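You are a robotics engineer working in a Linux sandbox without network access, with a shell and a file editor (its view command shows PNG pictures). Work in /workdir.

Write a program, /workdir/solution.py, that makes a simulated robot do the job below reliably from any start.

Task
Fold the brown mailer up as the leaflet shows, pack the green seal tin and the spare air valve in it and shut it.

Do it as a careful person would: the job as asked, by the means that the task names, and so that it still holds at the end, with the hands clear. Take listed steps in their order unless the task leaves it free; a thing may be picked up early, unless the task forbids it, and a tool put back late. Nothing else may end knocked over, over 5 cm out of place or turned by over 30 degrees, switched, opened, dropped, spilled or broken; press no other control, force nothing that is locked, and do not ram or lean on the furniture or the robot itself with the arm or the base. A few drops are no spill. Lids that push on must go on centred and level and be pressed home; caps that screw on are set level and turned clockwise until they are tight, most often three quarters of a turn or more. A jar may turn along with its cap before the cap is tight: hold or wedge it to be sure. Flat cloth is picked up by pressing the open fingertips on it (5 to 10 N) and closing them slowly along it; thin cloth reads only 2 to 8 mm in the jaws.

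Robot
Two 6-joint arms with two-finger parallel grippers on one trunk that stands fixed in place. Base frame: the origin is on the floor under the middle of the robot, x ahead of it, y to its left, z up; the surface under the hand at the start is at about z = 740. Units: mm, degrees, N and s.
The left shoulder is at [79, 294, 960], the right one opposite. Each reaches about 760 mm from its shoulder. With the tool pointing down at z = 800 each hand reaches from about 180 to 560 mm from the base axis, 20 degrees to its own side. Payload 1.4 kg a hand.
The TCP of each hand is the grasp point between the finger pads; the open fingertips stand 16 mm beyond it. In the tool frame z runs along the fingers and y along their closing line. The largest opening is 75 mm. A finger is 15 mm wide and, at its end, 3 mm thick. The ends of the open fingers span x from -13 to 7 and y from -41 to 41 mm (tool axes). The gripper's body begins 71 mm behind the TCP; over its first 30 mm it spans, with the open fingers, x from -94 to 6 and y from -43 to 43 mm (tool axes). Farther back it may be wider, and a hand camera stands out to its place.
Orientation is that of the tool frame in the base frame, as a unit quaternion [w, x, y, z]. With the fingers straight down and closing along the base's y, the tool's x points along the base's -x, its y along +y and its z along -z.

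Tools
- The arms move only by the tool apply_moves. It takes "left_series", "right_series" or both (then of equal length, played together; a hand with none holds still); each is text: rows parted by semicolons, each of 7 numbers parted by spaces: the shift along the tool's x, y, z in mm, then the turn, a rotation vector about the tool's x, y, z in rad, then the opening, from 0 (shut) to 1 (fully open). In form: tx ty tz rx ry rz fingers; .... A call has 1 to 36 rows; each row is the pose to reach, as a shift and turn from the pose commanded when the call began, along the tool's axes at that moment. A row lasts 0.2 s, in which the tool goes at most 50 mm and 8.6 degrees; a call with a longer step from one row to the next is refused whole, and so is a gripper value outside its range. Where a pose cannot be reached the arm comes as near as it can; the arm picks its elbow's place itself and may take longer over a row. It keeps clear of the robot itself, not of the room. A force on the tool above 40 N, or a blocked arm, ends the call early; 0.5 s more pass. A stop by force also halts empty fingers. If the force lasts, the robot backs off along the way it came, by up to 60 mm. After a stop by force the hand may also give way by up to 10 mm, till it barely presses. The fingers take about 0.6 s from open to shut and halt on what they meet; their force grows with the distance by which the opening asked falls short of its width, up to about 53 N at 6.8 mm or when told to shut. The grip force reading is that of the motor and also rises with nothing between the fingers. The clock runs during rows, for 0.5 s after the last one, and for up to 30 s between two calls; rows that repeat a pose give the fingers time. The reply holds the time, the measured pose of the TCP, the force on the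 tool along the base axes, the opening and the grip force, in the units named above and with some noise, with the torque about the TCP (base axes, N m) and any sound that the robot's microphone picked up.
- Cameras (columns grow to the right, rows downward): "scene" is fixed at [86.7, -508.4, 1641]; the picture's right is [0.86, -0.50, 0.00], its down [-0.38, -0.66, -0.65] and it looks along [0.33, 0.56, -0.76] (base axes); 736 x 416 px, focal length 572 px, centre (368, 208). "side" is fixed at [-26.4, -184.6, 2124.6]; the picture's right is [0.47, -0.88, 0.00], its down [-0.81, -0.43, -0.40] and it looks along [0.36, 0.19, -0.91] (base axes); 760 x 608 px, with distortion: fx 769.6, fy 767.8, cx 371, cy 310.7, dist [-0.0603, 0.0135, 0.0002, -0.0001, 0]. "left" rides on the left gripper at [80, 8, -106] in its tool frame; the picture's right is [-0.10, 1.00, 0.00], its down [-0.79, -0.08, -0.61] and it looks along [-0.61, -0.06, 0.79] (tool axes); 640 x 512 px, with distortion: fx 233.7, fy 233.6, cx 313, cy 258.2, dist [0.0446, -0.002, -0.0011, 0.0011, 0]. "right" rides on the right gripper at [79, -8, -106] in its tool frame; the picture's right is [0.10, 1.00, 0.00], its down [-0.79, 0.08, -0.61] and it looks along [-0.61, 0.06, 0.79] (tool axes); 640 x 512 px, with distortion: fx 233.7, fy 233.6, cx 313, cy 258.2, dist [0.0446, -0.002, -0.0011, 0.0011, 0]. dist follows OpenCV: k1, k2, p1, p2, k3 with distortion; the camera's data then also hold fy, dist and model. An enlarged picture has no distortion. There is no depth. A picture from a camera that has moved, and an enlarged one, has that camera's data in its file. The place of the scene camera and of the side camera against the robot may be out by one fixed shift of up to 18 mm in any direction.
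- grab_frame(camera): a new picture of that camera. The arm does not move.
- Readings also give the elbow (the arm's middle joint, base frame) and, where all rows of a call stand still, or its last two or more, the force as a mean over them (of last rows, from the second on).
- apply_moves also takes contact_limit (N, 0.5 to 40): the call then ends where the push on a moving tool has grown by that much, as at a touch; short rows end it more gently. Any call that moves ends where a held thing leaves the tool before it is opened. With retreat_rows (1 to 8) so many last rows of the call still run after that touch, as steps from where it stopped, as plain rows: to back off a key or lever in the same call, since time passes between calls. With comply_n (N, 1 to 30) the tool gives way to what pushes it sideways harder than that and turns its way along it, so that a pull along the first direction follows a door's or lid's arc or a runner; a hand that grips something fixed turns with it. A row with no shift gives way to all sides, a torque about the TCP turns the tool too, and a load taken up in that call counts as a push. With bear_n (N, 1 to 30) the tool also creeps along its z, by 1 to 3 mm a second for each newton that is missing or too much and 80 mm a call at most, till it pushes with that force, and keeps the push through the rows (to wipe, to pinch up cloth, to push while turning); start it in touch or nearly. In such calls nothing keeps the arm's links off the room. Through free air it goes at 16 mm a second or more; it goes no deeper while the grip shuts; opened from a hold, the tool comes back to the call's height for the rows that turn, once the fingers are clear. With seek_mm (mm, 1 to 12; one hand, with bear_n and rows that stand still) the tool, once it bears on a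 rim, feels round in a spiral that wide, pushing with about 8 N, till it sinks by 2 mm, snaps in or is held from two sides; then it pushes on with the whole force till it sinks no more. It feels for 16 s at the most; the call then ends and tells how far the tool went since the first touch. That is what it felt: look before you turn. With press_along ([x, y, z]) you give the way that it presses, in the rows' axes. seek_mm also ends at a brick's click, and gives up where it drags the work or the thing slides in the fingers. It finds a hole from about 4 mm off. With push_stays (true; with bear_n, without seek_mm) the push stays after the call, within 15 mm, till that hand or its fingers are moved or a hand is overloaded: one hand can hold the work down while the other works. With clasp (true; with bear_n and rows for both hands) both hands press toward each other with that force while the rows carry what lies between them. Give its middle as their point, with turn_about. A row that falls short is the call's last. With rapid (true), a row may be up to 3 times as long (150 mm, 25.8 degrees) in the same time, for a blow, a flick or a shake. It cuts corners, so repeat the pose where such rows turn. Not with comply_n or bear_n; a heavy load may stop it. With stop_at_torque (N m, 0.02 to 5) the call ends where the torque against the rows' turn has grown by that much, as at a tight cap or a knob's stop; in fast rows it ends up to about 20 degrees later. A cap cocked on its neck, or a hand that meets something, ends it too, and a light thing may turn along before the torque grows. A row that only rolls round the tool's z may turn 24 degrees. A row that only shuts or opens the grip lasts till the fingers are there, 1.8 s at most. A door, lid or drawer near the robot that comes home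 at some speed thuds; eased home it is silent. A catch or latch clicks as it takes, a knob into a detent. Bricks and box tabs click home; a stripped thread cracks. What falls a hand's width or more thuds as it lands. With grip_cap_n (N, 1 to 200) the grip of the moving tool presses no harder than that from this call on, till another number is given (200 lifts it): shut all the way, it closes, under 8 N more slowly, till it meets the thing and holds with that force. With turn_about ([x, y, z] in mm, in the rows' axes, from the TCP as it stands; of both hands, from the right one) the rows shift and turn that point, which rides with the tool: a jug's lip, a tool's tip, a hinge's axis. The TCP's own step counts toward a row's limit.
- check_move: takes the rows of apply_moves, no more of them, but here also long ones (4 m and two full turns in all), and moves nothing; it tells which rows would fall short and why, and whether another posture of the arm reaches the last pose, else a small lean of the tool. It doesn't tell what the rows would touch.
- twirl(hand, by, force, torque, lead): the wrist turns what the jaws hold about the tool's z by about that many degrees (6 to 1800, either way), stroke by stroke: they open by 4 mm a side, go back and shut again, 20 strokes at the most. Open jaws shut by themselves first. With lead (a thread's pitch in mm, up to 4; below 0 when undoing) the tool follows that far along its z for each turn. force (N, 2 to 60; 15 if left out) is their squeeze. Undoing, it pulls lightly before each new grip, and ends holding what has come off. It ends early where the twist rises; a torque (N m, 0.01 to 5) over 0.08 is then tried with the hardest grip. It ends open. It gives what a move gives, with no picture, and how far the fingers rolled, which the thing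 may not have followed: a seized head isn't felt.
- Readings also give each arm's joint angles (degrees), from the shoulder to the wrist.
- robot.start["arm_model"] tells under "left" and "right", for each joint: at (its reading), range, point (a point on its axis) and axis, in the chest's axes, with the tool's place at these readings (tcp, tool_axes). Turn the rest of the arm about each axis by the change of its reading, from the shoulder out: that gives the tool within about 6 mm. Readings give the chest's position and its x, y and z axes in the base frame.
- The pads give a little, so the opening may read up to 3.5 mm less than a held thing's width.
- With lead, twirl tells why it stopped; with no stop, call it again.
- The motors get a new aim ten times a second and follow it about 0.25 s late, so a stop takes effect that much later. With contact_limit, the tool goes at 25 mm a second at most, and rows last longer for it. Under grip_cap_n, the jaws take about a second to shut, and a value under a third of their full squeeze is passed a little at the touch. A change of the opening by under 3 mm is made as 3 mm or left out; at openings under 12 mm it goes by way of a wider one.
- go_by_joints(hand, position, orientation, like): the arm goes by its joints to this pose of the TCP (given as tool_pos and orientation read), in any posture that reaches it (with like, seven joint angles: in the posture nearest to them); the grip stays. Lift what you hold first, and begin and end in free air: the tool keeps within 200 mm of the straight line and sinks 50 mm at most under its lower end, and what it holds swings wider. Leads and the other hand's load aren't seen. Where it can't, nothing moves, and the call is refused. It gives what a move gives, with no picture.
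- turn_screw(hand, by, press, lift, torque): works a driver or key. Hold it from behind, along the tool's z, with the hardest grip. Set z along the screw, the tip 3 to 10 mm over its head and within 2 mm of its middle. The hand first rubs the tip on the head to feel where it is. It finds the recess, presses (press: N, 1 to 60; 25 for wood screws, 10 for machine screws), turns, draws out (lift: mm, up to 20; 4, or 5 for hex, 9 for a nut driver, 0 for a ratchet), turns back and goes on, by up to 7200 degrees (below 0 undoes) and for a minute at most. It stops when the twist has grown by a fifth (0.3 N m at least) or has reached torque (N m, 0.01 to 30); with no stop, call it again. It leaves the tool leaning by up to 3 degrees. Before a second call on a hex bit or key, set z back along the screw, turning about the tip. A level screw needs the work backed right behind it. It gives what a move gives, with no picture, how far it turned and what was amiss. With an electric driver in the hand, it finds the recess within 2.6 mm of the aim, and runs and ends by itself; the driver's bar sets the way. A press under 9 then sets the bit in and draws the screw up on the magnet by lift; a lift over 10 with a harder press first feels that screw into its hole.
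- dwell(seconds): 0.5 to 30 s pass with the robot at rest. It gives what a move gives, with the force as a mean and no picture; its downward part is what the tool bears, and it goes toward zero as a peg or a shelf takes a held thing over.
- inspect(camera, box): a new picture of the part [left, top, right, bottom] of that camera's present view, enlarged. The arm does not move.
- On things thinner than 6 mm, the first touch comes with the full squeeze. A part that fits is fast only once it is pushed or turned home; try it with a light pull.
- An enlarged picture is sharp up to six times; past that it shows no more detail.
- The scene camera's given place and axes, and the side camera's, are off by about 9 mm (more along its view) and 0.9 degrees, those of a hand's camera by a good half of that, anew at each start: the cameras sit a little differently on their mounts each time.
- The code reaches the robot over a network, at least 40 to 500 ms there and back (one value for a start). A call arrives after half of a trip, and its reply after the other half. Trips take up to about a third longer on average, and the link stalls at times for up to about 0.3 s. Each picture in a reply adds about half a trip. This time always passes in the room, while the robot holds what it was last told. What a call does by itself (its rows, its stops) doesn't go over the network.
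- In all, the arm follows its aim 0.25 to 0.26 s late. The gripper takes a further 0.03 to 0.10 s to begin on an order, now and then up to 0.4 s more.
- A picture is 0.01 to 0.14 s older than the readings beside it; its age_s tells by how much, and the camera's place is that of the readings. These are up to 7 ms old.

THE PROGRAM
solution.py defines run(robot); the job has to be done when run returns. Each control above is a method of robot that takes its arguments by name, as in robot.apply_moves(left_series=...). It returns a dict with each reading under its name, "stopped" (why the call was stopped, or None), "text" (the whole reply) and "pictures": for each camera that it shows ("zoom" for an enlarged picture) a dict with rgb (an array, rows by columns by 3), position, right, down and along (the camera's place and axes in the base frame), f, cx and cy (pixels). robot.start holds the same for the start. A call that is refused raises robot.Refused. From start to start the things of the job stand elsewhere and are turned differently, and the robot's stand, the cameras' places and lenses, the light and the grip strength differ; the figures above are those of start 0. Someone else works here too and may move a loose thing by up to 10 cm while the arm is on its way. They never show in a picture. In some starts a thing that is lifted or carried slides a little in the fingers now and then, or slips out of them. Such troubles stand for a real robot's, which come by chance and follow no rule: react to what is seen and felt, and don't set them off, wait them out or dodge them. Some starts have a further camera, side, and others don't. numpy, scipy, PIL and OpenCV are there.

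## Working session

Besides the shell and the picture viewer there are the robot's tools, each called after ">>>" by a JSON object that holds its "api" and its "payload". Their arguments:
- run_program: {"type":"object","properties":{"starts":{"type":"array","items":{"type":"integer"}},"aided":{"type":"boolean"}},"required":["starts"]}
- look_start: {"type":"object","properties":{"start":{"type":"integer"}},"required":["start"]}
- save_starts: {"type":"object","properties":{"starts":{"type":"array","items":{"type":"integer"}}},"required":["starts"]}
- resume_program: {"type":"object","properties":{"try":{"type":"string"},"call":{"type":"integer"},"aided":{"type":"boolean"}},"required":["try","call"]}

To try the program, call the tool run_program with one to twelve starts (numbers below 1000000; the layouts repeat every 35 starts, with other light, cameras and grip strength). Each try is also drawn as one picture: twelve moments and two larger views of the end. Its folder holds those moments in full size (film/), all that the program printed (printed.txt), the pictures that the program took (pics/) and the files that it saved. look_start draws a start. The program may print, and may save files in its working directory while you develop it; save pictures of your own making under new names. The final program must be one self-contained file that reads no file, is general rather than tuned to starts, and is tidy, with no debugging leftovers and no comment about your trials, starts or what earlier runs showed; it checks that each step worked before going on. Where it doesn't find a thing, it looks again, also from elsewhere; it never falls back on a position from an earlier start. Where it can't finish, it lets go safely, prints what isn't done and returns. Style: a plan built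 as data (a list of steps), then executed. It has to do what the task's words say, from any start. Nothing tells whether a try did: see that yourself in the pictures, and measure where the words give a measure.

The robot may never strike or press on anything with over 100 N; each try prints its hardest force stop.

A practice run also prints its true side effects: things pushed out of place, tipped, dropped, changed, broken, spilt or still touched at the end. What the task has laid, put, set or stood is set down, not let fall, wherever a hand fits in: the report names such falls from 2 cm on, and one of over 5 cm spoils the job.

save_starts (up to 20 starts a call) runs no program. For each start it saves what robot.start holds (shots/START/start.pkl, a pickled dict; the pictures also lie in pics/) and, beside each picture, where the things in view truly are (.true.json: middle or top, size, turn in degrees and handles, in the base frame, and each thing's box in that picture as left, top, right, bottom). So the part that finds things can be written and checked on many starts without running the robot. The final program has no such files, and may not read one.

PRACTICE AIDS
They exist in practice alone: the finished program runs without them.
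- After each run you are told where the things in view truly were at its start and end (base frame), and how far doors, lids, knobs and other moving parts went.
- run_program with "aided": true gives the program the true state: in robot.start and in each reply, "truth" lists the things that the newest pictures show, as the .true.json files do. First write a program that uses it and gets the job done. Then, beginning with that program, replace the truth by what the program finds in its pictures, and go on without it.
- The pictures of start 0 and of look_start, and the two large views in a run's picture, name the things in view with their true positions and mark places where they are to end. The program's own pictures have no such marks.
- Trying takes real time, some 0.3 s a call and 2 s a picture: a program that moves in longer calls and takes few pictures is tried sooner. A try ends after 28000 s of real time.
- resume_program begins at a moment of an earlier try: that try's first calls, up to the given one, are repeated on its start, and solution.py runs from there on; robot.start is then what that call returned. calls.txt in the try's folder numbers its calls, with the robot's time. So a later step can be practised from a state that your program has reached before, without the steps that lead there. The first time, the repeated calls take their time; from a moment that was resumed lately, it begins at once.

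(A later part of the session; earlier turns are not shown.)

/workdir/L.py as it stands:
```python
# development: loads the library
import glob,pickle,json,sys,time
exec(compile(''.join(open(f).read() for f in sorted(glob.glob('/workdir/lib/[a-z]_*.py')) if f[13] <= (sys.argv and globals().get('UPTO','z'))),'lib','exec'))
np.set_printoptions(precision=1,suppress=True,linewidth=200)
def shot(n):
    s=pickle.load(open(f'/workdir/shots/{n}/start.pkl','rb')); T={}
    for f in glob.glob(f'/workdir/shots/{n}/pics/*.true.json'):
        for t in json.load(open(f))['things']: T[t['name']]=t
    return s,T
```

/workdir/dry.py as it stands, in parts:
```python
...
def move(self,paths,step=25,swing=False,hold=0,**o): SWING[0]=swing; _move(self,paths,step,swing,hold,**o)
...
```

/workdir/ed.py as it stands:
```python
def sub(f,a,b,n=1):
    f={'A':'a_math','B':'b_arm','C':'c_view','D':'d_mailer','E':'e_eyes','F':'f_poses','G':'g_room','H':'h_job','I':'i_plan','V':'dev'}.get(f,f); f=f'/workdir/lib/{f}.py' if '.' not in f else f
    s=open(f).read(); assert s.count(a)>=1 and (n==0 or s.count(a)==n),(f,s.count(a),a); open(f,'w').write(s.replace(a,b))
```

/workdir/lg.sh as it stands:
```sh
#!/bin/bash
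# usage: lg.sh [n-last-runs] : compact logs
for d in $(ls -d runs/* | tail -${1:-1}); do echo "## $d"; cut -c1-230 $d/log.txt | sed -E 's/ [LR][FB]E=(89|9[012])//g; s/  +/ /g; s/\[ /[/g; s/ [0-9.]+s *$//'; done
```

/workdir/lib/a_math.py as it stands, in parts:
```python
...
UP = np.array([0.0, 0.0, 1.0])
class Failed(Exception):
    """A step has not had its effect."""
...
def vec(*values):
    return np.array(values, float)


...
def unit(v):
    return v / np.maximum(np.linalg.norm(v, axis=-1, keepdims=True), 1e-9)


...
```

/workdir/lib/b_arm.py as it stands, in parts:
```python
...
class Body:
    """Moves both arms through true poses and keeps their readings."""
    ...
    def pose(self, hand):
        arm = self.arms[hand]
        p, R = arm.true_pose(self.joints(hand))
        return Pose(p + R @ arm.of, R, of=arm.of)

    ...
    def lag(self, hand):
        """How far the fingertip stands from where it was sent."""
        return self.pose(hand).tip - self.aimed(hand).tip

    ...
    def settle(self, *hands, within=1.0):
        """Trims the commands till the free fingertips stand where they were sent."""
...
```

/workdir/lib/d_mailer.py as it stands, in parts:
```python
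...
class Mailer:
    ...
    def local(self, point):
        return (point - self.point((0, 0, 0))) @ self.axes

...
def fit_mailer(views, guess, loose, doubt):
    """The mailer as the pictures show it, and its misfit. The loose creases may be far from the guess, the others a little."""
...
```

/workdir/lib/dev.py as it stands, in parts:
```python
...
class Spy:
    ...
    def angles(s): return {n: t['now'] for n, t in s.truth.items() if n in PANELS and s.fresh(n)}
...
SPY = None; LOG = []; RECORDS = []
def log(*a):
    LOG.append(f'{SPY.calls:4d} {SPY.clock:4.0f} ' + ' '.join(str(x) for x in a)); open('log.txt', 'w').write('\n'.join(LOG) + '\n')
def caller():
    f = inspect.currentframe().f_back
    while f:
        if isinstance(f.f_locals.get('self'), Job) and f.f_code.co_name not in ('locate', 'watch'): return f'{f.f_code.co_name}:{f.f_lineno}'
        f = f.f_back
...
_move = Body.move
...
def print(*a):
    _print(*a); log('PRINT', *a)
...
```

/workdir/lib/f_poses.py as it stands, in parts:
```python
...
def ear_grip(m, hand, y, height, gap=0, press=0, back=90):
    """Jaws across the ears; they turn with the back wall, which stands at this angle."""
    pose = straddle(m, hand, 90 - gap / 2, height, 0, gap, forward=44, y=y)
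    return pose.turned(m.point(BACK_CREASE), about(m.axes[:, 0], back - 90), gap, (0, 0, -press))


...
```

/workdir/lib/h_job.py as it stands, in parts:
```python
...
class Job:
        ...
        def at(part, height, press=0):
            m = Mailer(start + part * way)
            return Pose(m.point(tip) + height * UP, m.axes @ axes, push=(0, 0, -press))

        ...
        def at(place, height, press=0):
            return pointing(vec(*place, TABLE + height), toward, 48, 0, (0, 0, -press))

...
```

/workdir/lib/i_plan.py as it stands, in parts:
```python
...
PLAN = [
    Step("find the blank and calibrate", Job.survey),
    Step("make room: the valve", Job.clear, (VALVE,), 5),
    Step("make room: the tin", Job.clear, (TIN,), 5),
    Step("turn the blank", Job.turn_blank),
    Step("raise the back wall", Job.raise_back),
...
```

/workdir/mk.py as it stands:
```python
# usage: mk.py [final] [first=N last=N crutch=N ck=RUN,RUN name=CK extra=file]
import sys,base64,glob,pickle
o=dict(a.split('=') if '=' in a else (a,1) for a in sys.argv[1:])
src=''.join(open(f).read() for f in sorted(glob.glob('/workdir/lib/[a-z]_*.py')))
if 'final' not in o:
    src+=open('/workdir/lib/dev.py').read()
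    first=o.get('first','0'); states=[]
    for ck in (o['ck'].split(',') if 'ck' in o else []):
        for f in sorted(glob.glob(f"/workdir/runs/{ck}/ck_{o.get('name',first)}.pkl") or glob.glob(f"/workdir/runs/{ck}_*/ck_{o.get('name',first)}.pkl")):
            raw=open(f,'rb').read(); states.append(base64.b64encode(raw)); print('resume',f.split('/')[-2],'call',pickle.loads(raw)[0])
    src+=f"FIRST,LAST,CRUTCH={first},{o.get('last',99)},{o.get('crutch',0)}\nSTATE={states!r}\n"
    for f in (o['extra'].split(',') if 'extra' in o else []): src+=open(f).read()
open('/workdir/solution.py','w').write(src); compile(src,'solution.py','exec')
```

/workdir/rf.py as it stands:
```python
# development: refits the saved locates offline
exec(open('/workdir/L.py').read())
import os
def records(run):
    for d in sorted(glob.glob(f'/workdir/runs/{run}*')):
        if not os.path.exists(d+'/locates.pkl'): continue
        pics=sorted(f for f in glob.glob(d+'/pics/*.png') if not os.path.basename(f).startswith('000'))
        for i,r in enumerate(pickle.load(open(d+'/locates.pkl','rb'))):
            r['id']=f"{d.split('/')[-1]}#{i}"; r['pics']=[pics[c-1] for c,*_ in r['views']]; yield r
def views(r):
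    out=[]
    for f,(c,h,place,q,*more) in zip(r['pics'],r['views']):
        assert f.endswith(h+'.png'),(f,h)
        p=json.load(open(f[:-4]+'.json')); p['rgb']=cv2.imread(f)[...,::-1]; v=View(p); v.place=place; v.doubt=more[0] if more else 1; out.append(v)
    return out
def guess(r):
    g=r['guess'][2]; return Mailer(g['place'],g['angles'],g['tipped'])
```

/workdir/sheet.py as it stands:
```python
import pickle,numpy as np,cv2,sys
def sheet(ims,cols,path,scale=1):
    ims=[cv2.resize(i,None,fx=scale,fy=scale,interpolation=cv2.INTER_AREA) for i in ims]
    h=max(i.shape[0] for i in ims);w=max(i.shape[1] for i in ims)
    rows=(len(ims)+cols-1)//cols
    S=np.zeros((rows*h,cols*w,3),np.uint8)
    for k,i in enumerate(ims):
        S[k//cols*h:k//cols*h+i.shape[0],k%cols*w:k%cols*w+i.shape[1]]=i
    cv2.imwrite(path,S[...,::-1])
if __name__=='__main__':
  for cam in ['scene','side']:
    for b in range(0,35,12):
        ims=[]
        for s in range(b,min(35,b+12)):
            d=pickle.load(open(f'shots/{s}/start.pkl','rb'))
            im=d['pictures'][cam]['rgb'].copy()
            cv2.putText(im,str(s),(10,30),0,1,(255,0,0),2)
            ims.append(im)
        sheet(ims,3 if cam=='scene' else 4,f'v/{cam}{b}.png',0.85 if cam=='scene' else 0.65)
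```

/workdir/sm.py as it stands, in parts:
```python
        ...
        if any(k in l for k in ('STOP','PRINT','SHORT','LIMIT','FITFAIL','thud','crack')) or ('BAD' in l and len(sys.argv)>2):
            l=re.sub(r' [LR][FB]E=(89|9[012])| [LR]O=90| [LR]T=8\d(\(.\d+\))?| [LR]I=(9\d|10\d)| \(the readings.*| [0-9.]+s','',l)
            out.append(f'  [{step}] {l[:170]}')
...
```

```bash
cd /workdir && for s in 12 9 11; do echo "## $s"; awk '/== 3 /,/== 4 /' runs/116_start$s/log.txt | head -20 | sed -E 's/ +/ /g; s/\[ /[/g; s/loc find_blank:[0-9]+//; s/err.*//' | tr '\n' ';'; echo; grep miss runs/116_start$s/log.txt | sed -E 's/.*room/room/' | cut -c1-200; done
```

```text
## 12
 72 131 == 3 turn the blank; 76 131  [520 1 47] ; 84 149  [448 -86 47] ; 92 167  [350 -98 50] ; 100 184  [422 -106 37] ; 108 202  [342 -99 39] ; 116 221  [425 -111 30] ; 124 239  [342 -102 34] ; 132 256  [418 -114 24] ; 140 274  [340 -104 27] ; 148 291  [424 -114 19] ; 156 309  [344 -108 24] ; 164 325  [426 -115 17] ; 172 342  [352 -110 23] ; 180 359  [430 -114 16] ; 188 377  [349 -109 22] ; 188 377 PRINT turn the blank: the blank does not follow the fingers; 199 391  [349 -109 22] ; 207 408  [428 -114 16] ; 215 425  [350 -110 21] ;
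room 252.0 [555. 232. 740.] 3.0 [[410, -45, 183], [415, -130, -89], [415, -5, -90], [414, -5, -89], [437, -17, -109]] blank [516.7  -3.6  46.7] [520.   1.  47.] {'tin': array([420.8, 305.4]), 'valve':
## 9
 73 132 == 3 turn the blank; 77 132  [471 15 -128] ; 85 150  [385 -52 -127] ; 93 168  [452 -72 -142] ; 101 184  [396 -57 -138] ; 109 202  [468 -70 -151] ; 117 218  [397 -54 -147] ; 125 236  [479 -64 -155] ; 133 252  [398 -55 -151] ; 141 270  [478 -68 -162] ; 149 286  [404 -52 -159] ; 157 304  [484 -61 -168] ; 165 320  [406 -50 -164] ; 173 336  [466 -57 -171] ; 181 352  [404 -49 -170] ; 189 368  [444 -52 -174] ; 189 368 PRINT turn the blank: the blank does not follow the fingers; 200 381  [444 -52 -174] ; 208 397  [410 -44 -175] ; 208 397 == 4 raise the back wall;
room 246.0 [585. 256. 740.] 0.0 [[410, -45, 183], [415, -130, -89], [415, -5, -90], [415, -5, -89], [437, -17, -109]] blank [ 473.8   19.4 -127.6] [ 471.   15. -128.] {'tin': array([414.4, 432.7]), 'v
## 11
 92 153 == 3 turn the blank; 96 153  [380 34 -6] ; 104 170  [377 -83 -8] ; 112 187  [430 -124 -32] ; 120 204  [457 -115 -46] ; 128 219  [386 -101 -44] ; 136 235  [428 -110 -71] ; 145 254  [431 -86 -88] ; 154 273  [428 -84 -99] ; 163 293  [429 -68 -110] ; 172 312  [443 -74 -127] ; 180 326  [383 -60 -124] ; 188 343  [447 -70 -144] ; 196 358  [386 -50 -141] ; 204 373  [449 -62 -163] ; 212 390  [452 -41 -171] ; 212 390 PRINT turn the blank: the blank does not follow the fingers; 223 402  [452 -41 -171] ; 231 417  [409 -38 -172] ; 231 417 == 4 raise the back wall;
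room 186.0 [414. 406. 740.] -24.0 [[410, -45, 183], [415, -130, -89], [415, -5, -90], [363, 37, -78], [437, -17, -109]] blank [384.4  31.1  -6.3] [380.  34.  -6.] {'tin': array([277. , 341.8]), 'valve
```

```bash
cd /workdir && cat > x/e.py <<'EOF'
T=('stroke_blank',); SPLIT=True; CAM='scene'
PLAN[3].tries=1
N=[0]
def tr(tag):
    b=JOB.body; SPY.grab_frame(camera=CAM); t=SPY.truth['brown mailer']
    log(tag,*[f"{h[0]}{(b.pose(h).tip-(0,0,740)).round().astype(int)} lag{b.lag(h).round().astype(int)} F{vec(*b.reply[h+'_wrist_force']).round().astype(int)}" for h in HANDS], t['centre'][:2], t['yaw'])
_sb=Job.stroke_blank
def sb(self,shift,angle):
    N[0]+=1
    if N[0]>4: raise Failed('enough')
    global T; T=('stroke_blank',) if N[0]>2 else ()
    log('stroke',shift,angle); _sb(self,shift,angle)
Job.stroke_blank=sb
EOF
python3 mk.py first=3 last=4 ck=116_start12 extra=x/t.py,x/e.py
```

```text
resume 116_start12 call 72
```

>>> {"api": "resume_program", "payload": {"try": "116_start12", "call": 72, "aided": true}}

```text
start 12: the program ran to its end; ended at 248 s after 88 calls; force stops 0; side effects: none; picture: runs/117_start12/film.png
truly, at the start (base frame, mm): brown mailer middle [520.0, 1.0, 741.0], turned 47.0 degrees; green seal tin middle [412.0, 335.0, 748.0], turned -68.0 degrees; brown mailer inside top [517.0, 4.0, 743.0], turned 47.0 degrees; spare air valve middle [388.0, -264.0, 749.0], turned -17.0 degrees; brown mailer left inner wall middle [389.0, -138.0, 741.0], turned to -0.0 degrees (shut 90.0, open 0.0); brown mailer left wall top middle [412.0, -114.0, 741.0], turned to -0.0 degrees (shut 90.0, open 0.0); brown mailer left back ear middle [384.0, -26.0, 741.0], turned to 0.0 degrees (shut 90.0, open 0.0); brown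 mailer left outer wall middle [435.0, -89.0, 741.0], turned to -0.0 degrees (shut 90.0, open 0.0); brown mailer left lid wing middle [330.0, 36.0, 741.0], turned to 0.0 degrees (shut 90.0, open 0.0); brown mailer left front ear middle [502.0, -136.0, 741.0], turned to -0.0 degrees (shut 90.0, open 0.0); brown mailer back wall middle [460.0, 57.0, 741.0], turned to -0.0 degrees (shut 90.0, open 0.0); brown mailer lid middle [401.0, 112.0, 741.0], turned to -0.0 degrees (shut 90.0, open 0.0); brown mailer front wall middle [579.0, -55.0, 741.0], turned to 0.0 degrees (shut 90.0, open 0.0); brown mailer tuck flap middle [345.0, 165.0, 741.0], turned to -0.0 degrees (shut 90.0, open 0.0); brown mailer right back ear middle [538.0, 138.0, 741.0], turned to 0.0 degrees (shut 90.0, open 0.0); leaflet middle [642.0, 448.0, 873.0], turned -87.0 degrees
truly, at the end (base frame, mm): brown mailer middle [354.0, -100.0, 742.0], turned 48.0 degrees; green seal tin middle [412.0, 335.0, 748.0], turned -68.0 degrees; brown mailer inside top [351.0, -97.0, 743.0], turned 48.0 degrees; spare air valve middle [390.0, -416.0, 749.0], turned 2.0 degrees; brown mailer right lid wing middle [303.0, 87.0, 742.0], turned to 0.1 degrees (shut 90.0, open 0.0); brown mailer right back ear middle [369.0, 38.0, 742.0], turned to 0.2 degrees (shut 90.0, open 0.0); brown mailer lid middle [233.0, 9.0, 742.0], turned to 0.0 degrees (shut 90.0, open 0.0); brown mailer left front ear middle [339.0, -237.0, 742.0], turned to 0.0 degrees (shut 90.0, open 0.0); brown mailer tuck flap middle [176.0, 60.0, 742.0], turned to 0.0 degrees (shut 90.0, open 0.0); brown mailer back wall middle [293.0, -45.0, 741.0], turned to 0.0 degrees (shut 90.0, open 0.0); brown mailer left inner wall middle [227.0, -242.0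, 742.0], turned to 0.0 degrees (shut 90.0, open 0.0); brown mailer right outer wall middle [437.0, -7.0, 742.0], turned to 0.0 degrees (shut 90.0, open 0.0); brown mailer left wall top middle [249.0, -217.0, 742.0], turned to 0.0 degrees (shut 90.0, open 0.0); brown mailer right wall top middle [460.0, 18.0, 742.0], turned to -0.0 degrees (shut 90.0, open 0.0); brown mailer right inner wall middle [482.0, 42.0, 742.0], turned to -0.0 degrees (shut 90.0, open 0.0); brown mailer left outer wall middle [271.0, -192.0, 742.0], turned to -0.0 degrees (shut 90.0, open 0.0)
truly, parts that move: brown mailer left inner wall turns from 90 (shut) to 0 (open) degrees: -0 at the start, -0 to -0 on the way, 0 at the end; brown mailer left wall top turns from 90 (shut) to 0 (open) degrees: -0 at the start, -0 to -0 on the way, 0 at the end; brown mailer left back ear turns from 90 (shut) to 0 (open) degrees: 0 at the start, 0 to 0 on the way, 0 at the end; brown mailer left outer wall turns from 90 (shut) to 0 (open) degrees: -0 at the start, -0 to -0 on the way, -0 at the end; brown mailer left lid wing turns from 90 (shut) to 0 (open) degrees: 0 at the start, 0 to 0 on the way, 0 at the end; brown mailer left front ear turns from 90 (shut) to 0 (open) degrees: -0 at the start, -0 to -0 on the way, 0 at the end; brown mailer back wall turns from 90 (shut) to 0 (open) degrees: -0 at the start, -0 to -0 on the way, 0 at the end; brown mailer lid turns from 90 (shut) to 0 (open) degrees: -0 at the start, -0 to -0 on the way, 0 at the end
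turn the blank: enough
NOT DONE 3 turn the blank
```

```bash
cd /workdir && ./lg.sh 1 | grep -v ' loc ' | cut -c8- | sed 's/\.0//g'
```

```text
/117_start12
 == 3 turn the blank
 stroke [-80.9 -101.8 0. ] 0
 stroke [-9.4 -15.6 0. ] 66
 stroke [112.2 -0.6 0. ] 0
 1371 l[320 15 29] lag[2 -1 -1] F[-4 6 1] r[322 -169 34] lag[4 5 4] F[-5 -1 1] [349, -98] 51
 1372 l[318 17 9] lag[0 1 -3] F[-1 1 2] r[317 -173 16] lag[-1 1 4] F[0 0 2] [349, -98] 51
 1372.1 l[317 19 2] lag[-1 3 -2] F[2 -1 18] r[319 -175 4] lag[1 0 0] F[-1 -1 3] [349, -98] 51
9 1372.2 l[333 19 2] lag[1 3 -2] F[-8 4 9] r[358 -170 5] lag[26 5 1] F[-5 -1 2] [357, -100] 49
1 1372.3 l[348 18 2] lag[2 3 -2] F[-9 4 11] r[376 -169 5] lag[29 6 1] F[-5 -2 3] [370, -101] 48
3 1372.4 l[365 17 2] lag[4 2 -2] F[-8 5 9] r[390 -171 5] lag[29 4 1] F[-6 -1 2] [383, -103] 47
5 1372.5 l[380 17 2] lag[5 1 -2] F[-9 4 9] r[403 -171 5] lag[29 4 1] F[-6 -2 3] [395, -103] 46
7 1372.6 l[395 16 1] lag[7 1 -3] F[-11 4 9] r[417 -172 4] lag[29 3 0] F[-7 -2 1] [407, -105] 45
9 1372.7 l[407 16 1] lag[5 1 -3] F[-10 5 10] r[431 -172 4] lag[29 2 0] F[-6 -2 2] [418, -105] 44
1 1372.8 l[421 16 1] lag[5 1 -3] F[-11 6 9] r[445 -173 5] lag[28 2 1] F[-7 -2 3] [429, -105] 44
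3 1372.9 l[435 16 0] lag[5 1 -4] F[-11 5 9] r[459 -173 4] lag[28 2 0] F[-8 -1 2] [441, -106] 43
5 1372.10 l[433 15 1] lag[3 0 -3] F[1 -1 7] r[434 -178 6] lag[4 -3 2] F[3 1 0] [441, -106] 43
7 1375 l[433 16 35] lag[2 1 0] F[8 -7 -3] r[432 -177 42] lag[1 -2 7] F[1 0 -4] [441, -106] 43
1 stroke [-2.7 6.3 0. ] 66
8 1371 l[467 -5 30] lag[1 1 0] F[-10 7 0] r[368 -162 34] lag[5 3 4] F[-6 -2 2] [441, -106] 43
0 1372 l[465 -4 11] lag[-1 1 -1] F[0 1 4] r[363 -164 16] lag[1 1 4] F[-1 -1 3] [441, -106] 43
2 1372.1 l[462 -3 -1] lag[-3 3 -5] F[5 -3 16] r[363 -165 2] lag[1 0 -2] F[-4 -1 2] [441, -106] 43
4 1372.2 l[453 1 0] lag[-1 -1 -4] F[7 -6 13] r[395 -175 4] lag[21 -4 0] F[-6 0 2] [436, -102] 44
6 1372.3 l[437 8 0] lag[-3 0 -4] F[8 -4 13] r[413 -177 4] lag[26 -2 0] F[-7 -2 2] [424, -95] 45
8 1372.4 l[424 12 1] lag[-3 1 -3] F[6 -2 14] r[428 -178 3] lag[29 -2 -1] F[-6 -2 2] [412, -92] 45
0 1372.5 l[410 14 1] lag[-3 1 -3] F[8 -2 14] r[443 -177 4] lag[30 0 0] F[-6 -1 2] [400, -90] 46
1 1372.6 l[397 13 2] lag[-2 0 -2] F[8 0 13] r[455 -173 4] lag[29 2 0] F[-8 -2 2] [388, -90] 47
3 1372.7 l[383 12 2] lag[-2 1 -2] F[8 0 13] r[469 -167 5] lag[30 4 1] F[-8 -3 2] [376, -91] 48
5 1372.8 l[371 8 2] lag[-1 2 -2] F[7 1 13] r[480 -160 5] lag[28 6 1] F[-9 -4 3] [365, -94] 48
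7 1372.9 l[360 2 3] lag[0 1 -1] F[8 1 14] r[488 -152 3] lag[25 7 -1] F[-10 -4 2] [355, -99] 48
9 1372.10 l[362 2 4] lag[3 1 0] F[-2 3 6] r[466 -160 6] lag[3 -2 2] F[-2 -1 2] [354, -100] 48
1 1375 l[362 1 37] lag[3 1 2] F[7 -5 -2] r[464 -159 43] lag[1 -1 8] F[8 2 -2] [354, -100] 48
5 PRINT turn the blank: enough
7 PRINT NOT DONE 3 turn the blank
```

```bash
cd /workdir && cat sh.py; ls runs/116_start8/pics/*.png | tail -12; ls runs/116_start10/pics/*.png | tail -8
```

```text
# usage: sh.py run cols scale name1 name2 ...
import sys,cv2,glob
from sheet import sheet
run,cols,scale=sys.argv[1],int(sys.argv[2]),float(sys.argv[3]); ims=[]
run=glob.glob(f'runs/{run}*')[0]
for n in sys.argv[4:]:
    f=sorted(glob.glob(f'{run}/pics/{n}*.png')+glob.glob(f'{run}/{n}*.png'))[0]; im=cv2.imread(f)[...,::-1].copy(); cv2.putText(im,n,(8,28),0,.9,(255,0,0),2); ims.append(im)
sheet(ims,cols,'v/s.png',scale)
runs/116_start8/pics/141_left.png
runs/116_start8/pics/143_left.png
runs/116_start8/pics/145_left.png
runs/116_start8/pics/147_left.png
runs/116_start8/pics/150_left.png
runs/116_start8/pics/152_left.png
runs/116_start8/pics/157_left.png
runs/116_start8/pics/160_left.png
runs/116_start8/pics/162_left.png
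runs/116_start8/pics/164_left.png
runs/116_start8/pics/166_left.png
runs/116_start8/pics/168_left.png
runs/116_start10/pics/494_right.png
runs/116_start10/pics/496_left.png
runs/116_start10/pics/498_left.png
runs/116_start10/pics/500_left.png
runs/116_start10/pics/503_left.png
runs/116_start10/pics/505_left.png
runs/116_start10/pics/507_left.png
runs/116_start10/pics/509_left.png
```

```bash
cd /workdir && python3 - <<'EOF'
import cv2,numpy as np
from sheet import sheet
F=[f'runs/116_start8/pics/{n}_left.png' for n in (157,160,166)]+[f'runs/116_start10/pics/{n}_left.png' for n in (496,507,509)]
sheet([cv2.imread(f)[...,::-1].copy() for f in F],3,'v/s.png',0.6)
EOF
```

```text
(no output)
```

View /workdir/v/s.png

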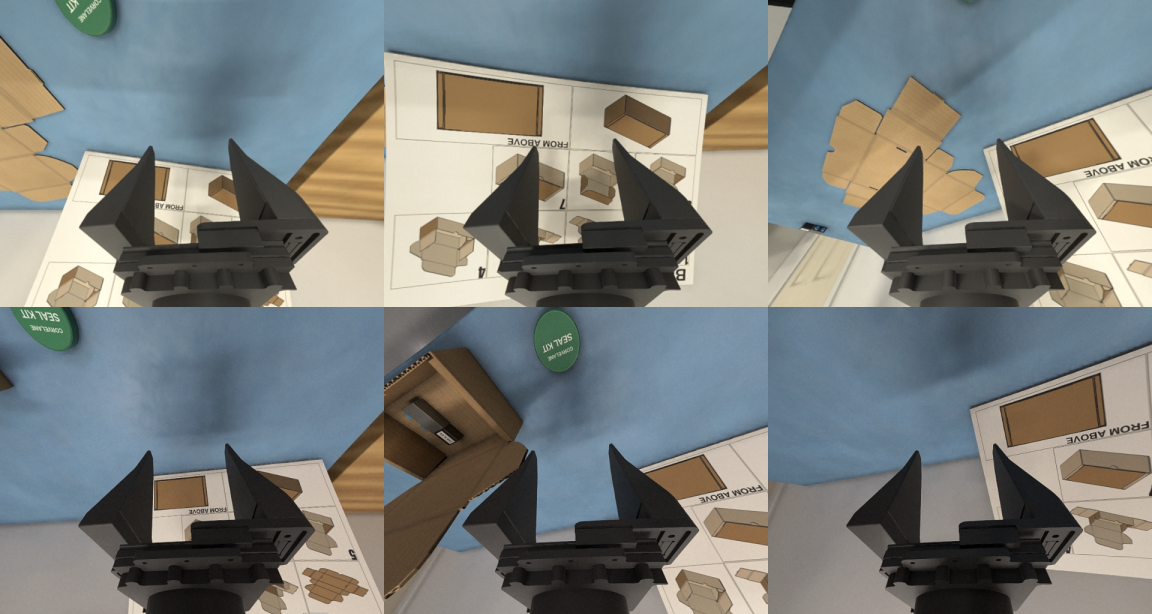

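```bash
cd /workdir && f(){ echo "## $1"; awk "/== $2 /,0" runs/116_start$1/log.txt | head -${3:-12} | cut -c1-200 | sed -E 's/ +/ /g; s/\[ /[/g'; }; f 7 8; f 11 8; f 14 8; f 13 8 14; f 4 8 8
```

```text
## 7
 259 442 == 8 hold both walls upright
 273 461 loc square_walls:1539 [413 10 -88] err [0 -1 0] RFE=102 front=85 back=85(-0) mis 0.06 
 288 482 loc square_walls:1548 [413 9 -88] err [0 1 0] RFE=98 front=90 back=85(-1) mis 0.05 
 288 482 PRINT hold both walls upright: the back wall is not upright
 294 491 PRINT NOT DONE 8 hold both walls upright
## 11
 343 654 == 8 hold both walls upright
 359 677 loc square_walls:1539 [406 -1 -86] err [-3 -2 0] back=88(-1) front=86 RFE=102 mis 0.06 
 372 699 loc square_walls:1548 [409 -2 -87] err [0 0 1] back=88(-0) front=93 RFE=103 mis 0.02 
 372 699 == 9 roll the right side in
 385 719 loc roll_side:1568 [405 -3 -88] err [-3 1 0] front=93 RBE=92 RFE=98 RT=73 mis 0.05 
 388 724 STOP roll_side:1570 stopped in row 3 (right hand): the force on the tool passed its limit at 43 N (the readings are from after the
 388 724 PRINT roll the right side in: stopped in row 3 (right hand): the force on the tool passed its limit at 43 N (the readings are from after the stop); the commanded pose is now the measured one
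 394 734 PRINT NOT DONE 9 roll the right side in
## 14
 222 403 == 8 hold both walls upright
 238 426 loc square_walls:1539 [418 18 -83] err [6 -3 0] RFE=101 LFE=98 front=86 back=87(-0) mis 0.04 
 252 449 loc square_walls:1548 [420 17 -84] err [7 -3 1] front=91 back=87(-1) mis 0.06 BAD
 252 449 == 9 roll the right side in
 265 469 loc roll_side:1568 [420 22 -84] err [7 -1 0] RFE=98 front=91 mis 0.07 BAD
 268 475 == 10 lock the right side
 276 489 STOP click_side:1584 stopped in row 3 (right hand): the force on the tool passed its limit at 42 N (the readings are from after the
 276 489 PRINT lock the right side: stopped in row 3 (right hand): the force on the tool passed its limit at 42 N (the readings are from after the stop); the commanded pose is now the measured one
 282 498 PRINT NOT DONE 10 lock the right side
## 13
 248 477 == 8 hold both walls upright
 264 501 loc square_walls:1539 [414 -6 -88] err [-1 -1 0] RFE=101 front=85 back=88(-1) mis 0.08 BAD
 264 501 loc square_walls:1539 [414 -6 -88] err [-1 -1 0] RFE=101 front=85 back=88(-1) mis 0.08 BAD
 277 526 loc square_walls:1548 [415 -7 -88] err [0 1 1] LFE=90 RFE=98 front=85 back=88(-0) mis 0.06 
 277 526 == 9 roll the right side in
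 289 547 loc roll_side:1568 [411 -6 -90] err [0 2 0] LFE=91 RFE=98 front=85 mis 0.09 BAD
 289 547 loc roll_side:1568 [411 -6 -90] err [0 2 0] LFE=91 RFE=98 front=85 mis 0.09 BAD
 291 554 STOP roll_side:1570 stopped in row 2 (right hand): the held thing left the tool; the commanded pose is now the measured one
 292 555 == 10 lock the right side
 297 564 HEAR click_side:1584 heard: click
 310 581 loc finish_side:1606 [413 -8 -90] err [1 1 1] LFE=90 front=88 mis 0.08 BAD
 310 581 loc finish_side:1606 [413 -8 -90] err [1 1 1] LFE=90 front=88 mis 0.08 BAD
 310 581 == 11 roll the left side in
 314 590 loc carry:1117 [408 -185 -87] err [0 -1 0] LFE=90 front=88 mis 0.04 
## 4
 219 476 == 8 hold both walls upright
 233 501 loc square_walls:1539 [408 -5 -85] err [-3 -1 0] RFE=101 front=84 back=86(-1) mis 0.03 
 246 526 loc square_walls:1548 [408 -5 -85] err [-2 0 0] RFE=98 LFE=91 front=88 back=88(-1) mis 0.02 
 246 526 == 9 roll the right side in
 259 550 loc roll_side:1568 [402 -5 -86] err [-2 0 0] RFE=98 LFE=92 front=89 mis 0.04 
 262 556 == 10 lock the right side
 267 566 HEAR click_side:1584 heard: click
 278 583 loc finish_side:1606 [403 -7 -87] err [-1 0 1] LFE=92 front=89 mis 0.03 
```

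```bash
cd /workdir && cat > /tmp/e.py <<'EOF'
from ed import sub
sub('H','''        self.move({hand: [ear_grip(m, hand, 19, 28, back=angle, press=3) for angle in np.linspace(back, 94, 4)[1:]]}, step=5)
''','''        self.move({hand: [ear_grip(m, hand, 19, 28, back=angle, press=3) for angle in np.linspace(back, 94, 4)[1:]]
                   + [ear_grip(m, hand, 19, 28, back=94, press=7)]}, step=5)
''')
sub('H','''        self.move({other: [ear_grip(m, other, 7, 24, press=8), ear_grip(m, other, 10, 21, press=16)]}, step=2)
''','''        pinched = self.body.pose(other).tip
        for depth in np.arange(0, 15, 1.5):
            self.move({other: ear_grip(m, other, 4 + depth / 2, 28 - depth, press=7)}, hold=1)
            if (pinched - self.body.pose(other).tip)[2] > SLIP:
                break
''')
sub('H','''HELD_FRONT = 86
''','''HELD_FRONT = 86
SLIP = 3
''')
# pressing strokes
sub('H','''        self.move({hand: [at(hand, track[0], 12), at(hand, track[0], 4, -8 * UP)]
                   + [at(hand, b, 4, 6 * unit(b - a) - 8 * UP) for a, b in zip(track, track[1:])] + [at(hand, track[-1], 4, -4 * UP)]
                   for hand, track in tracks.items()}, step=7)
        self.move({hand: at(hand, track[-1], 35) for hand, track in tracks.items()}, step=15)
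''','''        self.move({hand: at(hand, track[0], 14) for hand, track in tracks.items()}, step=10)
        self.body.settle(*tracks, within=1.5)
        depth = dict.fromkeys(tracks, 4)
        for _ in range(4):
            self.move({hand: at(hand, track[0], depth[hand], -8 * UP) for hand, track in tracks.items()}, step=7)
            light = [hand for hand in tracks if self.body.force(hand)[2] < 11]
            if not light:
                break
            depth.update({hand: depth[hand] - 2 for hand in light})
        self.move({hand: [at(hand, b, depth[hand], 6 * unit(b - a) - 8 * UP) for a, b in zip(track, track[1:])]
                   + [at(hand, track[-1], 4, -4 * UP)] for hand, track in tracks.items()}, step=7)
        self.move({hand: at(hand, track[-1], 35) for hand, track in tracks.items()}, step=15)
''')
sub('B','''    def resync(self, hand):''','''    def force(self, hand):
        return vec(*self.reply[hand + "_wrist_force"])

    def resync(self, hand):''')
sub('H','''for _ in range(14):
            rest =''','''for _ in range(20):
            rest =''')
EOF
PYTHONPATH=. python3 /tmp/e.py
cat > x/e.py <<'EOF'
SLIP=8
def move_s(self,paths,*a,**k):
    _move(self,paths,*a,**k); c=caller()
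    if c and c.startswith('square_walls') and inspect.currentframe().f_back.f_code.co_name!='settle':
        SPY.grab_frame(camera='scene'); b,m=JOB.body,JOB.mailer; h=list(paths)[0]
        log(c[-4:],h[0],m.local(b.pose(h).tip)[1:],'Fz',round(b.force(h)[2]),f"f{SPY.truth['front']['now']:.1f} b{SPY.truth['back']['now']:.1f}")
Body.move=move_s
PLAN[8].tries=1
EOF
python3 mk.py first=8 last=9 ck=116 extra=x/e.py
```

```text
resume 116_start10 call 221
resume 116_start11 call 343
resume 116_start13 call 248
resume 116_start14 call 222
resume 116_start2 call 217
resume 116_start4 call 219
resume 116_start7 call 259
resume 116_start9 call 319
```

>>> {"api": "resume_program", "payload": {"try": "116_start11", "call": 343, "aided": true}}

```text
start 11: the program ran to its end; ended at 715 s after 55 calls; force stops 0; side effects: parcel left front ear is still touched; parcel left back ear is still touched; picture: runs/118_start11/film.png
truly, at the start (base frame, mm): brown mailer middle [380.0, 34.0, 741.0], turned -6.0 degrees; green seal tin middle [268.0, 343.0, 748.0], turned -163.0 degrees; brown mailer inside top [381.0, 38.0, 743.0], turned -6.0 degrees; spare air valve middle [412.0, -256.0, 749.0], turned 95.0 degrees; brown mailer lid middle [397.0, 196.0, 741.0], turned to -0.0 degrees (shut 90.0, open 0.0); brown mailer tuck flap middle [405.0, 272.0, 741.0], turned to -0.0 degrees (shut 90.0, open 0.0); brown mailer left lid wing middle [294.0, 207.0, 741.0], turned to 0.0 degrees (shut 90.0, open 0.0); brown mailer back wall middle [389.0, 116.0, 741.0], turned to -0.0 degrees (shut 90.0, open 0.0); brown mailer left front ear middle [260.0, -34.0, 741.0], turned to -0.0 degrees (shut 90.0, open 0.0); brown mailer left back ear middle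 [277.0, 126.0, 741.0], turned to 0.0 degrees (shut 90.0, open 0.0); brown mailer right lid wing middle [501.0, 185.0, 741.0], turned to 0.0 degrees (shut 90.0, open 0.0); brown mailer front wall middle [372.0, -47.0, 741.0], turned to 0.0 degrees (shut 90.0, open 0.0); brown mailer left outer wall middle [257.0, 47.0, 741.0], turned to -0.0 degrees (shut 90.0, open 0.0); brown mailer right back ear middle [501.0, 102.0, 741.0], turned to 0.0 degrees (shut 90.0, open 0.0); brown mailer left wall top middle [223.0, 51.0, 741.0], turned to -0.0 degrees (shut 90.0, open 0.0); brown mailer left inner wall middle [190.0, 54.0, 741.0], turned to -0.0 degrees (shut 90.0, open 0.0)
truly, at the end (base frame, mm): brown mailer middle [410.0, -2.0, 741.0], turned -86.0 degrees; green seal tin middle [268.0, 343.0, 748.0], turned -163.0 degrees; brown mailer inside top [414.0, -2.0, 743.0], turned -86.0 degrees; spare air valve middle [382.0, -415.0, 749.0], turned 178.0 degrees; brown mailer left front ear middle [376.0, 84.0, 769.0], turned to 93.7 degrees (shut 90.0, open 0.0); brown mailer left back ear middle [435.0, 88.0, 772.0], turned to 94.0 degrees (shut 90.0, open 0.0); brown mailer left outer wall middle [401.0, 122.0, 742.0], turned to 0.5 degrees (shut 90.0, open 0.0); brown mailer left wall top middle [399.0, 156.0, 742.0], turned to 0.0 degrees (shut 90.0, open 0.0); brown mailer front wall middle [360.0, -5.0, 772.0], turned to 92.7 degrees (shut 90.0, open 0.0); brown mailer left lid wing middle [461.0, 106.0, 852.0], turned to 1.2 degrees (shut 90.0, open 0.0); brown mailer back wall middle [463.0, 2.0, 772.0], turned to 86.4 degrees (shut 90.0, open 0.0); brown mailer left inner wall middle [397.0, 188.0, 742.0], turned to -0.0 degrees (shut 90.0, open 0.0);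 brown mailer lid middle [468.0, 2.0, 852.0], turned to -0.4 degrees (shut 90.0, open 0.0); brown mailer right front ear middle [387.0, -89.0, 769.0], turned to 101.7 degrees (shut 90.0, open 0.0); brown mailer right back ear middle [446.0, -89.0, 772.0], turned to 92.1 degrees (shut 90.0, open 0.0); brown mailer tuck flap middle [474.0, 2.0, 929.0], turned to 0.1 degrees (shut 90.0, open 0.0)
truly, parts that move: brown mailer lid turns from 90 (shut) to 0 (open) degrees: -0 at the start, -0.4 to 0.7 on the way, -0.4 at the end; brown mailer tuck flap turns from 90 (shut) to 0 (open) degrees: -0 at the start, -0 to 0.1 on the way, 0.1 at the end; brown mailer left lid wing turns from 90 (shut) to 0 (open) degrees: 0 at the start, 0 to 1.3 on the way, 1.2 at the end; brown mailer back wall turns from 90 (shut) to 0 (open) degrees: -0 at the start, -0 to 135.6 on the way, 86.4 at the end; brown mailer left front ear turns from 90 (shut) to 0 (open) degrees: -0 at the start, -4.7 to 166.4 on the way, 93.7 at the end; brown mailer left back ear turns from 90 (shut) to 0 (open) degrees: 0 at the start, -0.2 to 156.2 on the way, 94 at the end; brown mailer right lid wing turns from 90 (shut) to 0 (open) degrees: 0 at the start, 0 to 0.2 on the way, 0.2 at the end; brown mailer front wall turns from 90 (shut) to 0 (open) degrees: 0 at the start, -3.4 to 138.1 on the way, 92.7 at the end
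DONE 714s
```

>>> {"api": "resume_program", "payload": {"try": "116_start13", "call": 248, "aided": true}}

```text
start 13: the program ran to its end; ended at 535 s after 43 calls; force stops 0; side effects: parcel left front ear is still touched; parcel left back ear is still touched; picture: runs/119_start13/film.png
truly, at the start (base frame, mm): brown mailer middle [457.0, -48.0, 741.0], turned -74.0 degrees; green seal tin middle [434.0, 250.0, 748.0], turned 112.0 degrees; brown mailer inside top [461.0, -47.0, 743.0], turned -74.0 degrees; spare air valve middle [337.0, -290.0, 749.0], turned -144.0 degrees; brown mailer left front ear middle [349.0, 38.0, 741.0], turned to -0.0 degrees (shut 90.0, open 0.0); brown mailer right front ear middle [409.0, -178.0, 741.0], turned to -0.0 degrees (shut 90.0, open 0.0); brown mailer left inner wall middle [405.0, 135.0, 741.0], turned to -0.0 degrees (shut 90.0, open 0.0); brown mailer left wall top middle [414.0, 104.0, 741.0], turned to -0.0 degrees (shut 90.0, open 0.0); brown mailer left outer wall middle [423.0, 71.0, 741.0], turned to -0.0 degrees (shut 90.0, open 0.0); brown mailer front wall middle [378.0, -70.0, 741.0], turned to 0.0 degrees (shut 90.0, open 0.0); brown mailer right outer wall middle [490.0, -168.0, 741.0], turned to -0.0 degrees (shut 90.0, open 0.0); brown mailer right wall top middle [499.0, -200.0, 741.0], turned to -0.0 degrees (shut 90.0, open 0.0); brown mailer right inner wall middle [508.0, -232.0, 741.0], turned to -0.0 degrees (shut 90.0, open 0.0); brown mailer left back ear middle [504.0, 82.0, 741.0], turned to 0.0 degrees (shut 90.0, open 0.0); brown mailer right back ear middle [565.0, -135.0, 741.0], turned to 0.0 degrees (shut 90.0, open 0.0); brown mailer back wall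 middle [536.0, -26.0, 741.0], turned to -0.0 degrees (shut 90.0, open 0.0)
truly, at the end (base frame, mm): brown mailer middle [416.0, -7.0, 741.0], turned -87.0 degrees; green seal tin middle [388.0, 284.0, 748.0], turned 107.0 degrees; brown mailer inside top [420.0, -6.0, 743.0], turned -87.0 degrees; spare air valve middle [380.0, -476.0, 749.0], turned 179.0 degrees; brown mailer left front ear middle [381.0, 80.0, 772.0], turned to 93.5 degrees (shut 90.0, open 0.0); brown mailer left back ear middle [441.0, 83.0, 771.0], turned to 94.0 degrees (shut 90.0, open 0.0); brown mailer left outer wall middle [410.0, 117.0, 742.0], turned to 0.6 degrees (shut 90.0, open 0.0); brown mailer left wall top middle [408.0, 151.0, 742.0], turned to 0.0 degrees (shut 90.0, open 0.0); brown mailer front wall middle [363.0, -9.0, 772.0], turned to 85.7 degrees (shut 90.0, open 0.0); brown mailer left lid wing middle [465.0, 100.0, 852.0], turned to 0.1 degrees (shut 90.0, open 0.0); brown mailer back wall middle [468.0, -4.0, 772.0], turned to 89.0 degrees (shut 90.0, open 0.0); brown mailer left inner wall middle [407.0, 184.0, 743.0], turned to -0.0 degrees (shut 90.0, open 0.0); brown mailer lid middle [470.0, -4.0, 852.0], turned to -0.4 degrees (shut 90.0, open 0.0); brown mailer right front ear middle [389.0, -95.0, 772.0], turned to 98.3 degrees (shut 90.0, open 0.0); brown mailer right back ear middle [450.0, -95.0, 771.0], turned to 89.4 degrees (shut 90.0, open 0.0); brown mailer right lid wing middle [475.0, -108.0, 852.0], turned to 0.2 degrees (shut 90.0, open 0.0)
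truly, parts that move: brown mailer left front ear turns from 90 (shut) to 0 (open) degrees: -0 at the start, -5 to 166.3 on the way, 93.5 at the end; brown mailer right front ear turns from 90 (shut) to 0 (open) degrees: -0 at the start, -5 to 167.4 on the way, 98.3 at the end; brown mailer left inner wall turns from 90 (shut) to 0 (open) degrees: -0 at the start, -0 to -0 on the way, -0 at the end; brown mailer left wall top turns from 90 (shut) to 0 (open) degrees: -0 at the start, -0 to -0 on the way, 0 at the end; brown mailer left outer wall turns from 90 (shut) to 0 (open) degrees: -0 at the start, -0.9 to 1.7 on the way, 0.6 at the end; brown mailer front wall turns from 90 (shut) to 0 (open) degrees: 0 at the start, -5.1 to 138.3 on the way, 85.7 at the end; brown mailer right outer wall turns from 90 (shut) to 0 (open) degrees: -0 at the start, -1.1 to 0.8 on the way, 0.3 at the end; brown mailer right wall top turns from 90 (shut) to 0 (open) degrees: -0 at the start, -0 to -0 on the way, 0 at the end
DONE 534s
```

```bash
cd /workdir && ./lg.sh 2 | cut -c9-150
```

```text
118_start11
 == 8 hold both walls upright
 1545 r [38.5 40.7] Fz 0 f85.8 b56.1
 1546 r [19.4 25. ] Fz 28 f87.9 b85.8
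 1551 l [-95.2 149.3] Fz 1 f86.5 b85.7
 loc square_walls:1552 [405 -1 -86] err [-2 -3 0] front=86 back=86(-1) RFE=102 mis 0.05 
 1556 l [4. 26.6] Fz 12 f86.8 b85.7
 1556 l [4.7 26. ] Fz 17 f86.9 b85.8
 1556 l [6.1 25.1] Fz 13 f88.1 b85.9
 1556 l [6.9 24.5] Fz 18 f89.0 b86.0
 1556 l [7.1 23.5] Fz 19 f90.0 b86.0
 1556 l [9.3 22.1] Fz 20 f91.3 b86.1
 1556 l [10.7 21.4] Fz 20 f91.6 b86.2
 1556 l [12.1 20.3] Fz 21 f92.6 b86.3
 1556 l [12.5 19.9] Fz 24 f92.8 b86.3
 1559 l [12.5 19.8] Fz 22 f92.8 b86.4
 1560 l [13.3 21.3] Fz 8 f92.7 b86.4
 1564 r [-104.2 150.5] Fz 1 f92.7 b86.4
 loc square_walls:1565 [410 -2 -86] err [-1 0 0] front=93 back=86(-1) RFE=102 mis 0.03 
 PRINT DONE
119_start13
 == 8 hold both walls upright
 1545 r [41.8 43.4] Fz 1 f86.1 b55.2
 1546 r [21.5 27.4] Fz 28 f86.9 b88.9
 1551 l [-98.7 152.1] Fz 1 f85.4 b88.9
 loc square_walls:1552 [414 -6 -87] err [-1 0 0] front=85 back=89(-1) RFE=102 mis 0.07 BAD
 loc square_walls:1552 [414 -6 -87] err [-1 0 0] front=85 back=89(-1) RFE=102 mis 0.07 BAD
 1556 l [2.9 24.5] Fz 12 f85.5 b88.9
 1556 l [3.7 21.8] Fz 9 f85.5 b88.9
 1556 l [4.4 20.8] Fz 9 f85.5 b88.9
 1556 l [5.2 18.8] Fz 10 f85.5 b88.9
 1556 l [5.6 17.3] Fz 10 f85.6 b88.9
 1559 l [5.7 17. ] Fz 12 f85.6 b88.9
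 1560 l [5.8 16.1] Fz 20 f85.6 b88.9
 1564 r [-98.7 152.5] Fz 1 f85.7 b89.0
 loc square_walls:1565 [416 -7 -87] err [0 2 0] front=86 back=89(-1) RFE=98 mis 0.05 
 PRINT DONE
```

```bash
cd /workdir && cat > /tmp/a.py <<'EOF'
exec(open('/workdir/rf.py').read())
import rf_lines
EOF
cat > /tmp/a.py <<'EOF'
exec(open('/workdir/rf.py').read())
for run in ('111','116'):
  seen=set()
  for r in records(run):
    if not r['where'].startswith('square_walls') or 'front' not in r.get('angles',{}): continue
    key=(r['id'].split('#')[0],r['where'])
    if key in seen: continue
    seen.add(key)
    try: V=views(r)
    except AssertionError: continue
    g=guess(r); g.angles['front']=87
    m,mis=fit_mailer(V,g,('back','front'),15); A=r['angles']
    print(r['id'],r['where'][-2:],f"front {A['front']:.1f} ({m.angles['front']-A['front']:+.1f}) back {A.get('back',0):.1f} ({m.angles['back']-A.get('back',0):+.1f}) mis {mis:.2f}")
EOF
python3 /tmp/a.py
```

```text
111_start0#21 32 front 85.5 (+1.6) back 86.7 (-0.6) mis 0.03
111_start0#22 41 front 86.0 (+0.4) back 86.9 (-0.6) mis 0.04
111_start1#25 32 front 83.9 (+1.2) back 90.3 (-0.6) mis 0.05
111_start1#26 41 front 84.1 (+1.2) back 90.3 (-0.2) mis 0.02
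111_start3#35 32 front 85.7 (+7.9) back 87.2 (-0.7) mis 0.05
111_start3#36 41 front 91.1 (+0.2) back 87.6 (-0.5) mis 0.02
111_start5#19 32 front 85.3 (+0.4) back 90.9 (-0.5) mis 0.04
111_start5#20 41 front 85.5 (-0.2) back 90.9 (-0.3) mis 0.01
111_start6#21 32 front 85.4 (+2.9) back 86.4 (-0.7) mis 0.04
111_start6#22 41 front 87.5 (+1.1) back 86.6 (-0.4) mis 0.04
116_start10#21 39 front 86.1 (+10.6) back 88.1 (-0.5) mis 0.05
116_start10#22 48 front 86.4 (+1.0) back 88.1 (-0.7) mis 0.02
116_start11#33 39 front 85.5 (+1.2) back 87.5 (-0.7) mis 0.06
116_start11#34 48 front 92.8 (+0.5) back 88.1 (-0.5) mis 0.02
116_start13#21 39 front 85.1 (+4.1) back 87.6 (-0.5) mis 0.08
116_start13#23 48 front 85.3 (+2.8) back 87.6 (-0.4) mis 0.06
116_start14#17 39 front 86.0 (+24.2) back 86.9 (-0.1) mis 0.04
116_start14#18 48 front 90.8 (+3.0) back 87.0 (-0.8) mis 0.06
116_start2#20 39 front 87.4 (+1.9) back 86.8 (-0.5) mis 0.04
116_start2#21 48 front 87.7 (+2.0) back 86.6 (-0.6) mis 0.07
116_start4#20 39 front 84.0 (+3.0) back 86.0 (-1.1) mis 0.03
116_start4#21 48 front 88.5 (+0.9) back 87.6 (-1.2) mis 0.02
116_start7#23 39 front 85.3 (+11.1) back 85.0 (-0.4) mis 0.06
116_start7#24 48 front 89.8 (-0.1) back 85.2 (-0.7) mis 0.05
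116_start9#33 39 front 85.0 (+9.2) back 87.7 (-0.4) mis 0.05
116_start9#34 48 front 85.2 (+0.8) back 87.5 (-0.5) mis 0.04
```

```bash
cd /workdir && f(){ echo "## $1"; awk "/== $2 /,0" runs/116_start$1/log.txt | head -${3:-12} | cut -c1-200 | sed -E 's/ +/ /g; s/\[ /[/g; s/ [LR][FB]E=(89|9[012])//g'; }; f 9 4 10; f 11 4 8; f 2 18 12; grep -h 'fold_wing' runs/11[16]*/log.txt | grep -o '[LR]W=[0-9]*([-+0-9]*)' | tr '\n' ' '; grep -h 'tuck_flap:168[25]\|tuck_flap:1675' runs/11[16]*/log.txt | grep -o 'lid=[0-9]*(\|flap=[0-9]*(' | tr '\n' ' '
```

```text
## 9
 208 397 == 4 raise the back wall
 211 402 loc raise_back:1401 [410 -45 -175] err [-2 -1 0] back=-0(-0) mis 0.00 
 216 411 loc raise_back:1406 [410 -45 -175] err [-2 0 -1] back=-0(-2) mis 0.01 
 223 426 loc raise_back:1406 [411 -45 -175] err [-2 0 0] back=8(-0) mis 0.01 
 228 436 loc scoop_front_edge:1456 [411 -45 -175] err [-2 0 0] front=5 back=33(+1) mis inf BAD
 228 436 PRINT raise the back wall: the mailer does not look as it should
 237 451 loc raise_back:1401 [411 -44 -175] err [-2 -2 0] back=11(+0) mis 0.00 
 242 460 loc raise_back:1406 [411 -44 -175] err [-2 -2 0] back=11(-2) mis 0.02 
 247 471 loc scoop_front_edge:1456 [411 -44 -175] err [-3 -1 0] front=3 back=34(+2) mis 0.01 
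 255 491 loc raise_back:1425 [410 -45 -175] err [-1 -1 0] back=76(-1) mis 0.01 
## 11
 231 417 == 4 raise the back wall
 234 420 loc raise_back:1401 [410 -38 -172] err [-1 -1 0] back=-0(-0) mis 0.00 
 239 429 loc raise_back:1406 [410 -38 -172] err [-2 -2 0] back=-0(-1) mis 0.01 
 246 443 loc raise_back:1406 [410 -39 -172] err [-1 -1 0] back=8(+0) mis 0.01 
 251 452 loc scoop_front_edge:1456 [410 -39 -172] err [-1 -1 0] back=34(-0) front=5 mis inf BAD
 251 452 PRINT raise the back wall: the mailer does not look as it should
 260 466 loc raise_back:1401 [410 -38 -172] err [-1 -1 0] back=12(+0) mis 0.00 
 265 474 loc raise_back:1406 [410 -38 -172] err [-2 -3 0] back=12(-0) mis 0.07 
## 2
 461 791 == 18 tuck the flap in
 463 791 loc tuck_flap:1672 [438 -21 -113] err [0 1 1] RW=95 flap=44(+2) mis 0.02 
 470 804 loc tuck_flap:1681 [445 -23 -112] err [0 3 0] front=90 RW=95 lid=28(+2) flap=104(+1) mis 0.02 
 470 804 PRINT tuck the flap in: the flap is not bent far enough to pass the front wall
 479 815 loc tuck_flap:1672 [445 -23 -112] err [-3 7 2] RW=95 lid=14(-15) flap=60(+28) mis 0.04 BAD
 489 828 loc tuck_flap:1681 [453 -23 -113] err [0 3 1] front=90 RW=95 lid=28(+0) flap=96(+1) mis 0.01 
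 489 828 PRINT tuck the flap in: the flap is not bent far enough to pass the front wall
 498 839 loc tuck_flap:1672 [453 -23 -113] err [1 1 1] RW=95 lid=14(-2) flap=60(+1) mis 0.03 
 505 849 loc tuck_flap:1681 [461 -26 -111] err [1 5 0] front=90 RW=95 lid=27(+1) flap=111(+1) mis 0.03 
 507 855 STOP tuck_flap:1686 stopped in row 3 (right hand): the held thing left the tool; the commanded pose is now the measured one
 512 861 loc tuck_flap:1691 [460 -26 -112] err [0 2 0] RW=95 lid=82(+0) flap=96(-5) mis 0.02 
 512 861 == 19 press the lid home
RW=91(+0) LW=6(-0) LW=95(+1) RW=95(+2) LW=93(+2) RW=95(+3) LW=90(+2) RW=95(+1) LW=91(+3) RW=94(+6) LW=95(-4) RW=93(+4) LW=11(+1) LW=95(+1) RW=95(+4) LW=91(+1) RW=96(+6) LW=93(+5) RW=95(+4) LW=93(-35) LW=93(+1) lid=28( flap=107( lid=54( flap=65( lid=63( flap=62( lid=16( flap=124( lid=46( flap=83( lid=56( flap=81( lid=21( flap=120( lid=50( flap=78( lid=56( flap=76( lid=27( flap=113( lid=19( flap=120( lid=57( flap=75( lid=56( flap=76( 
```

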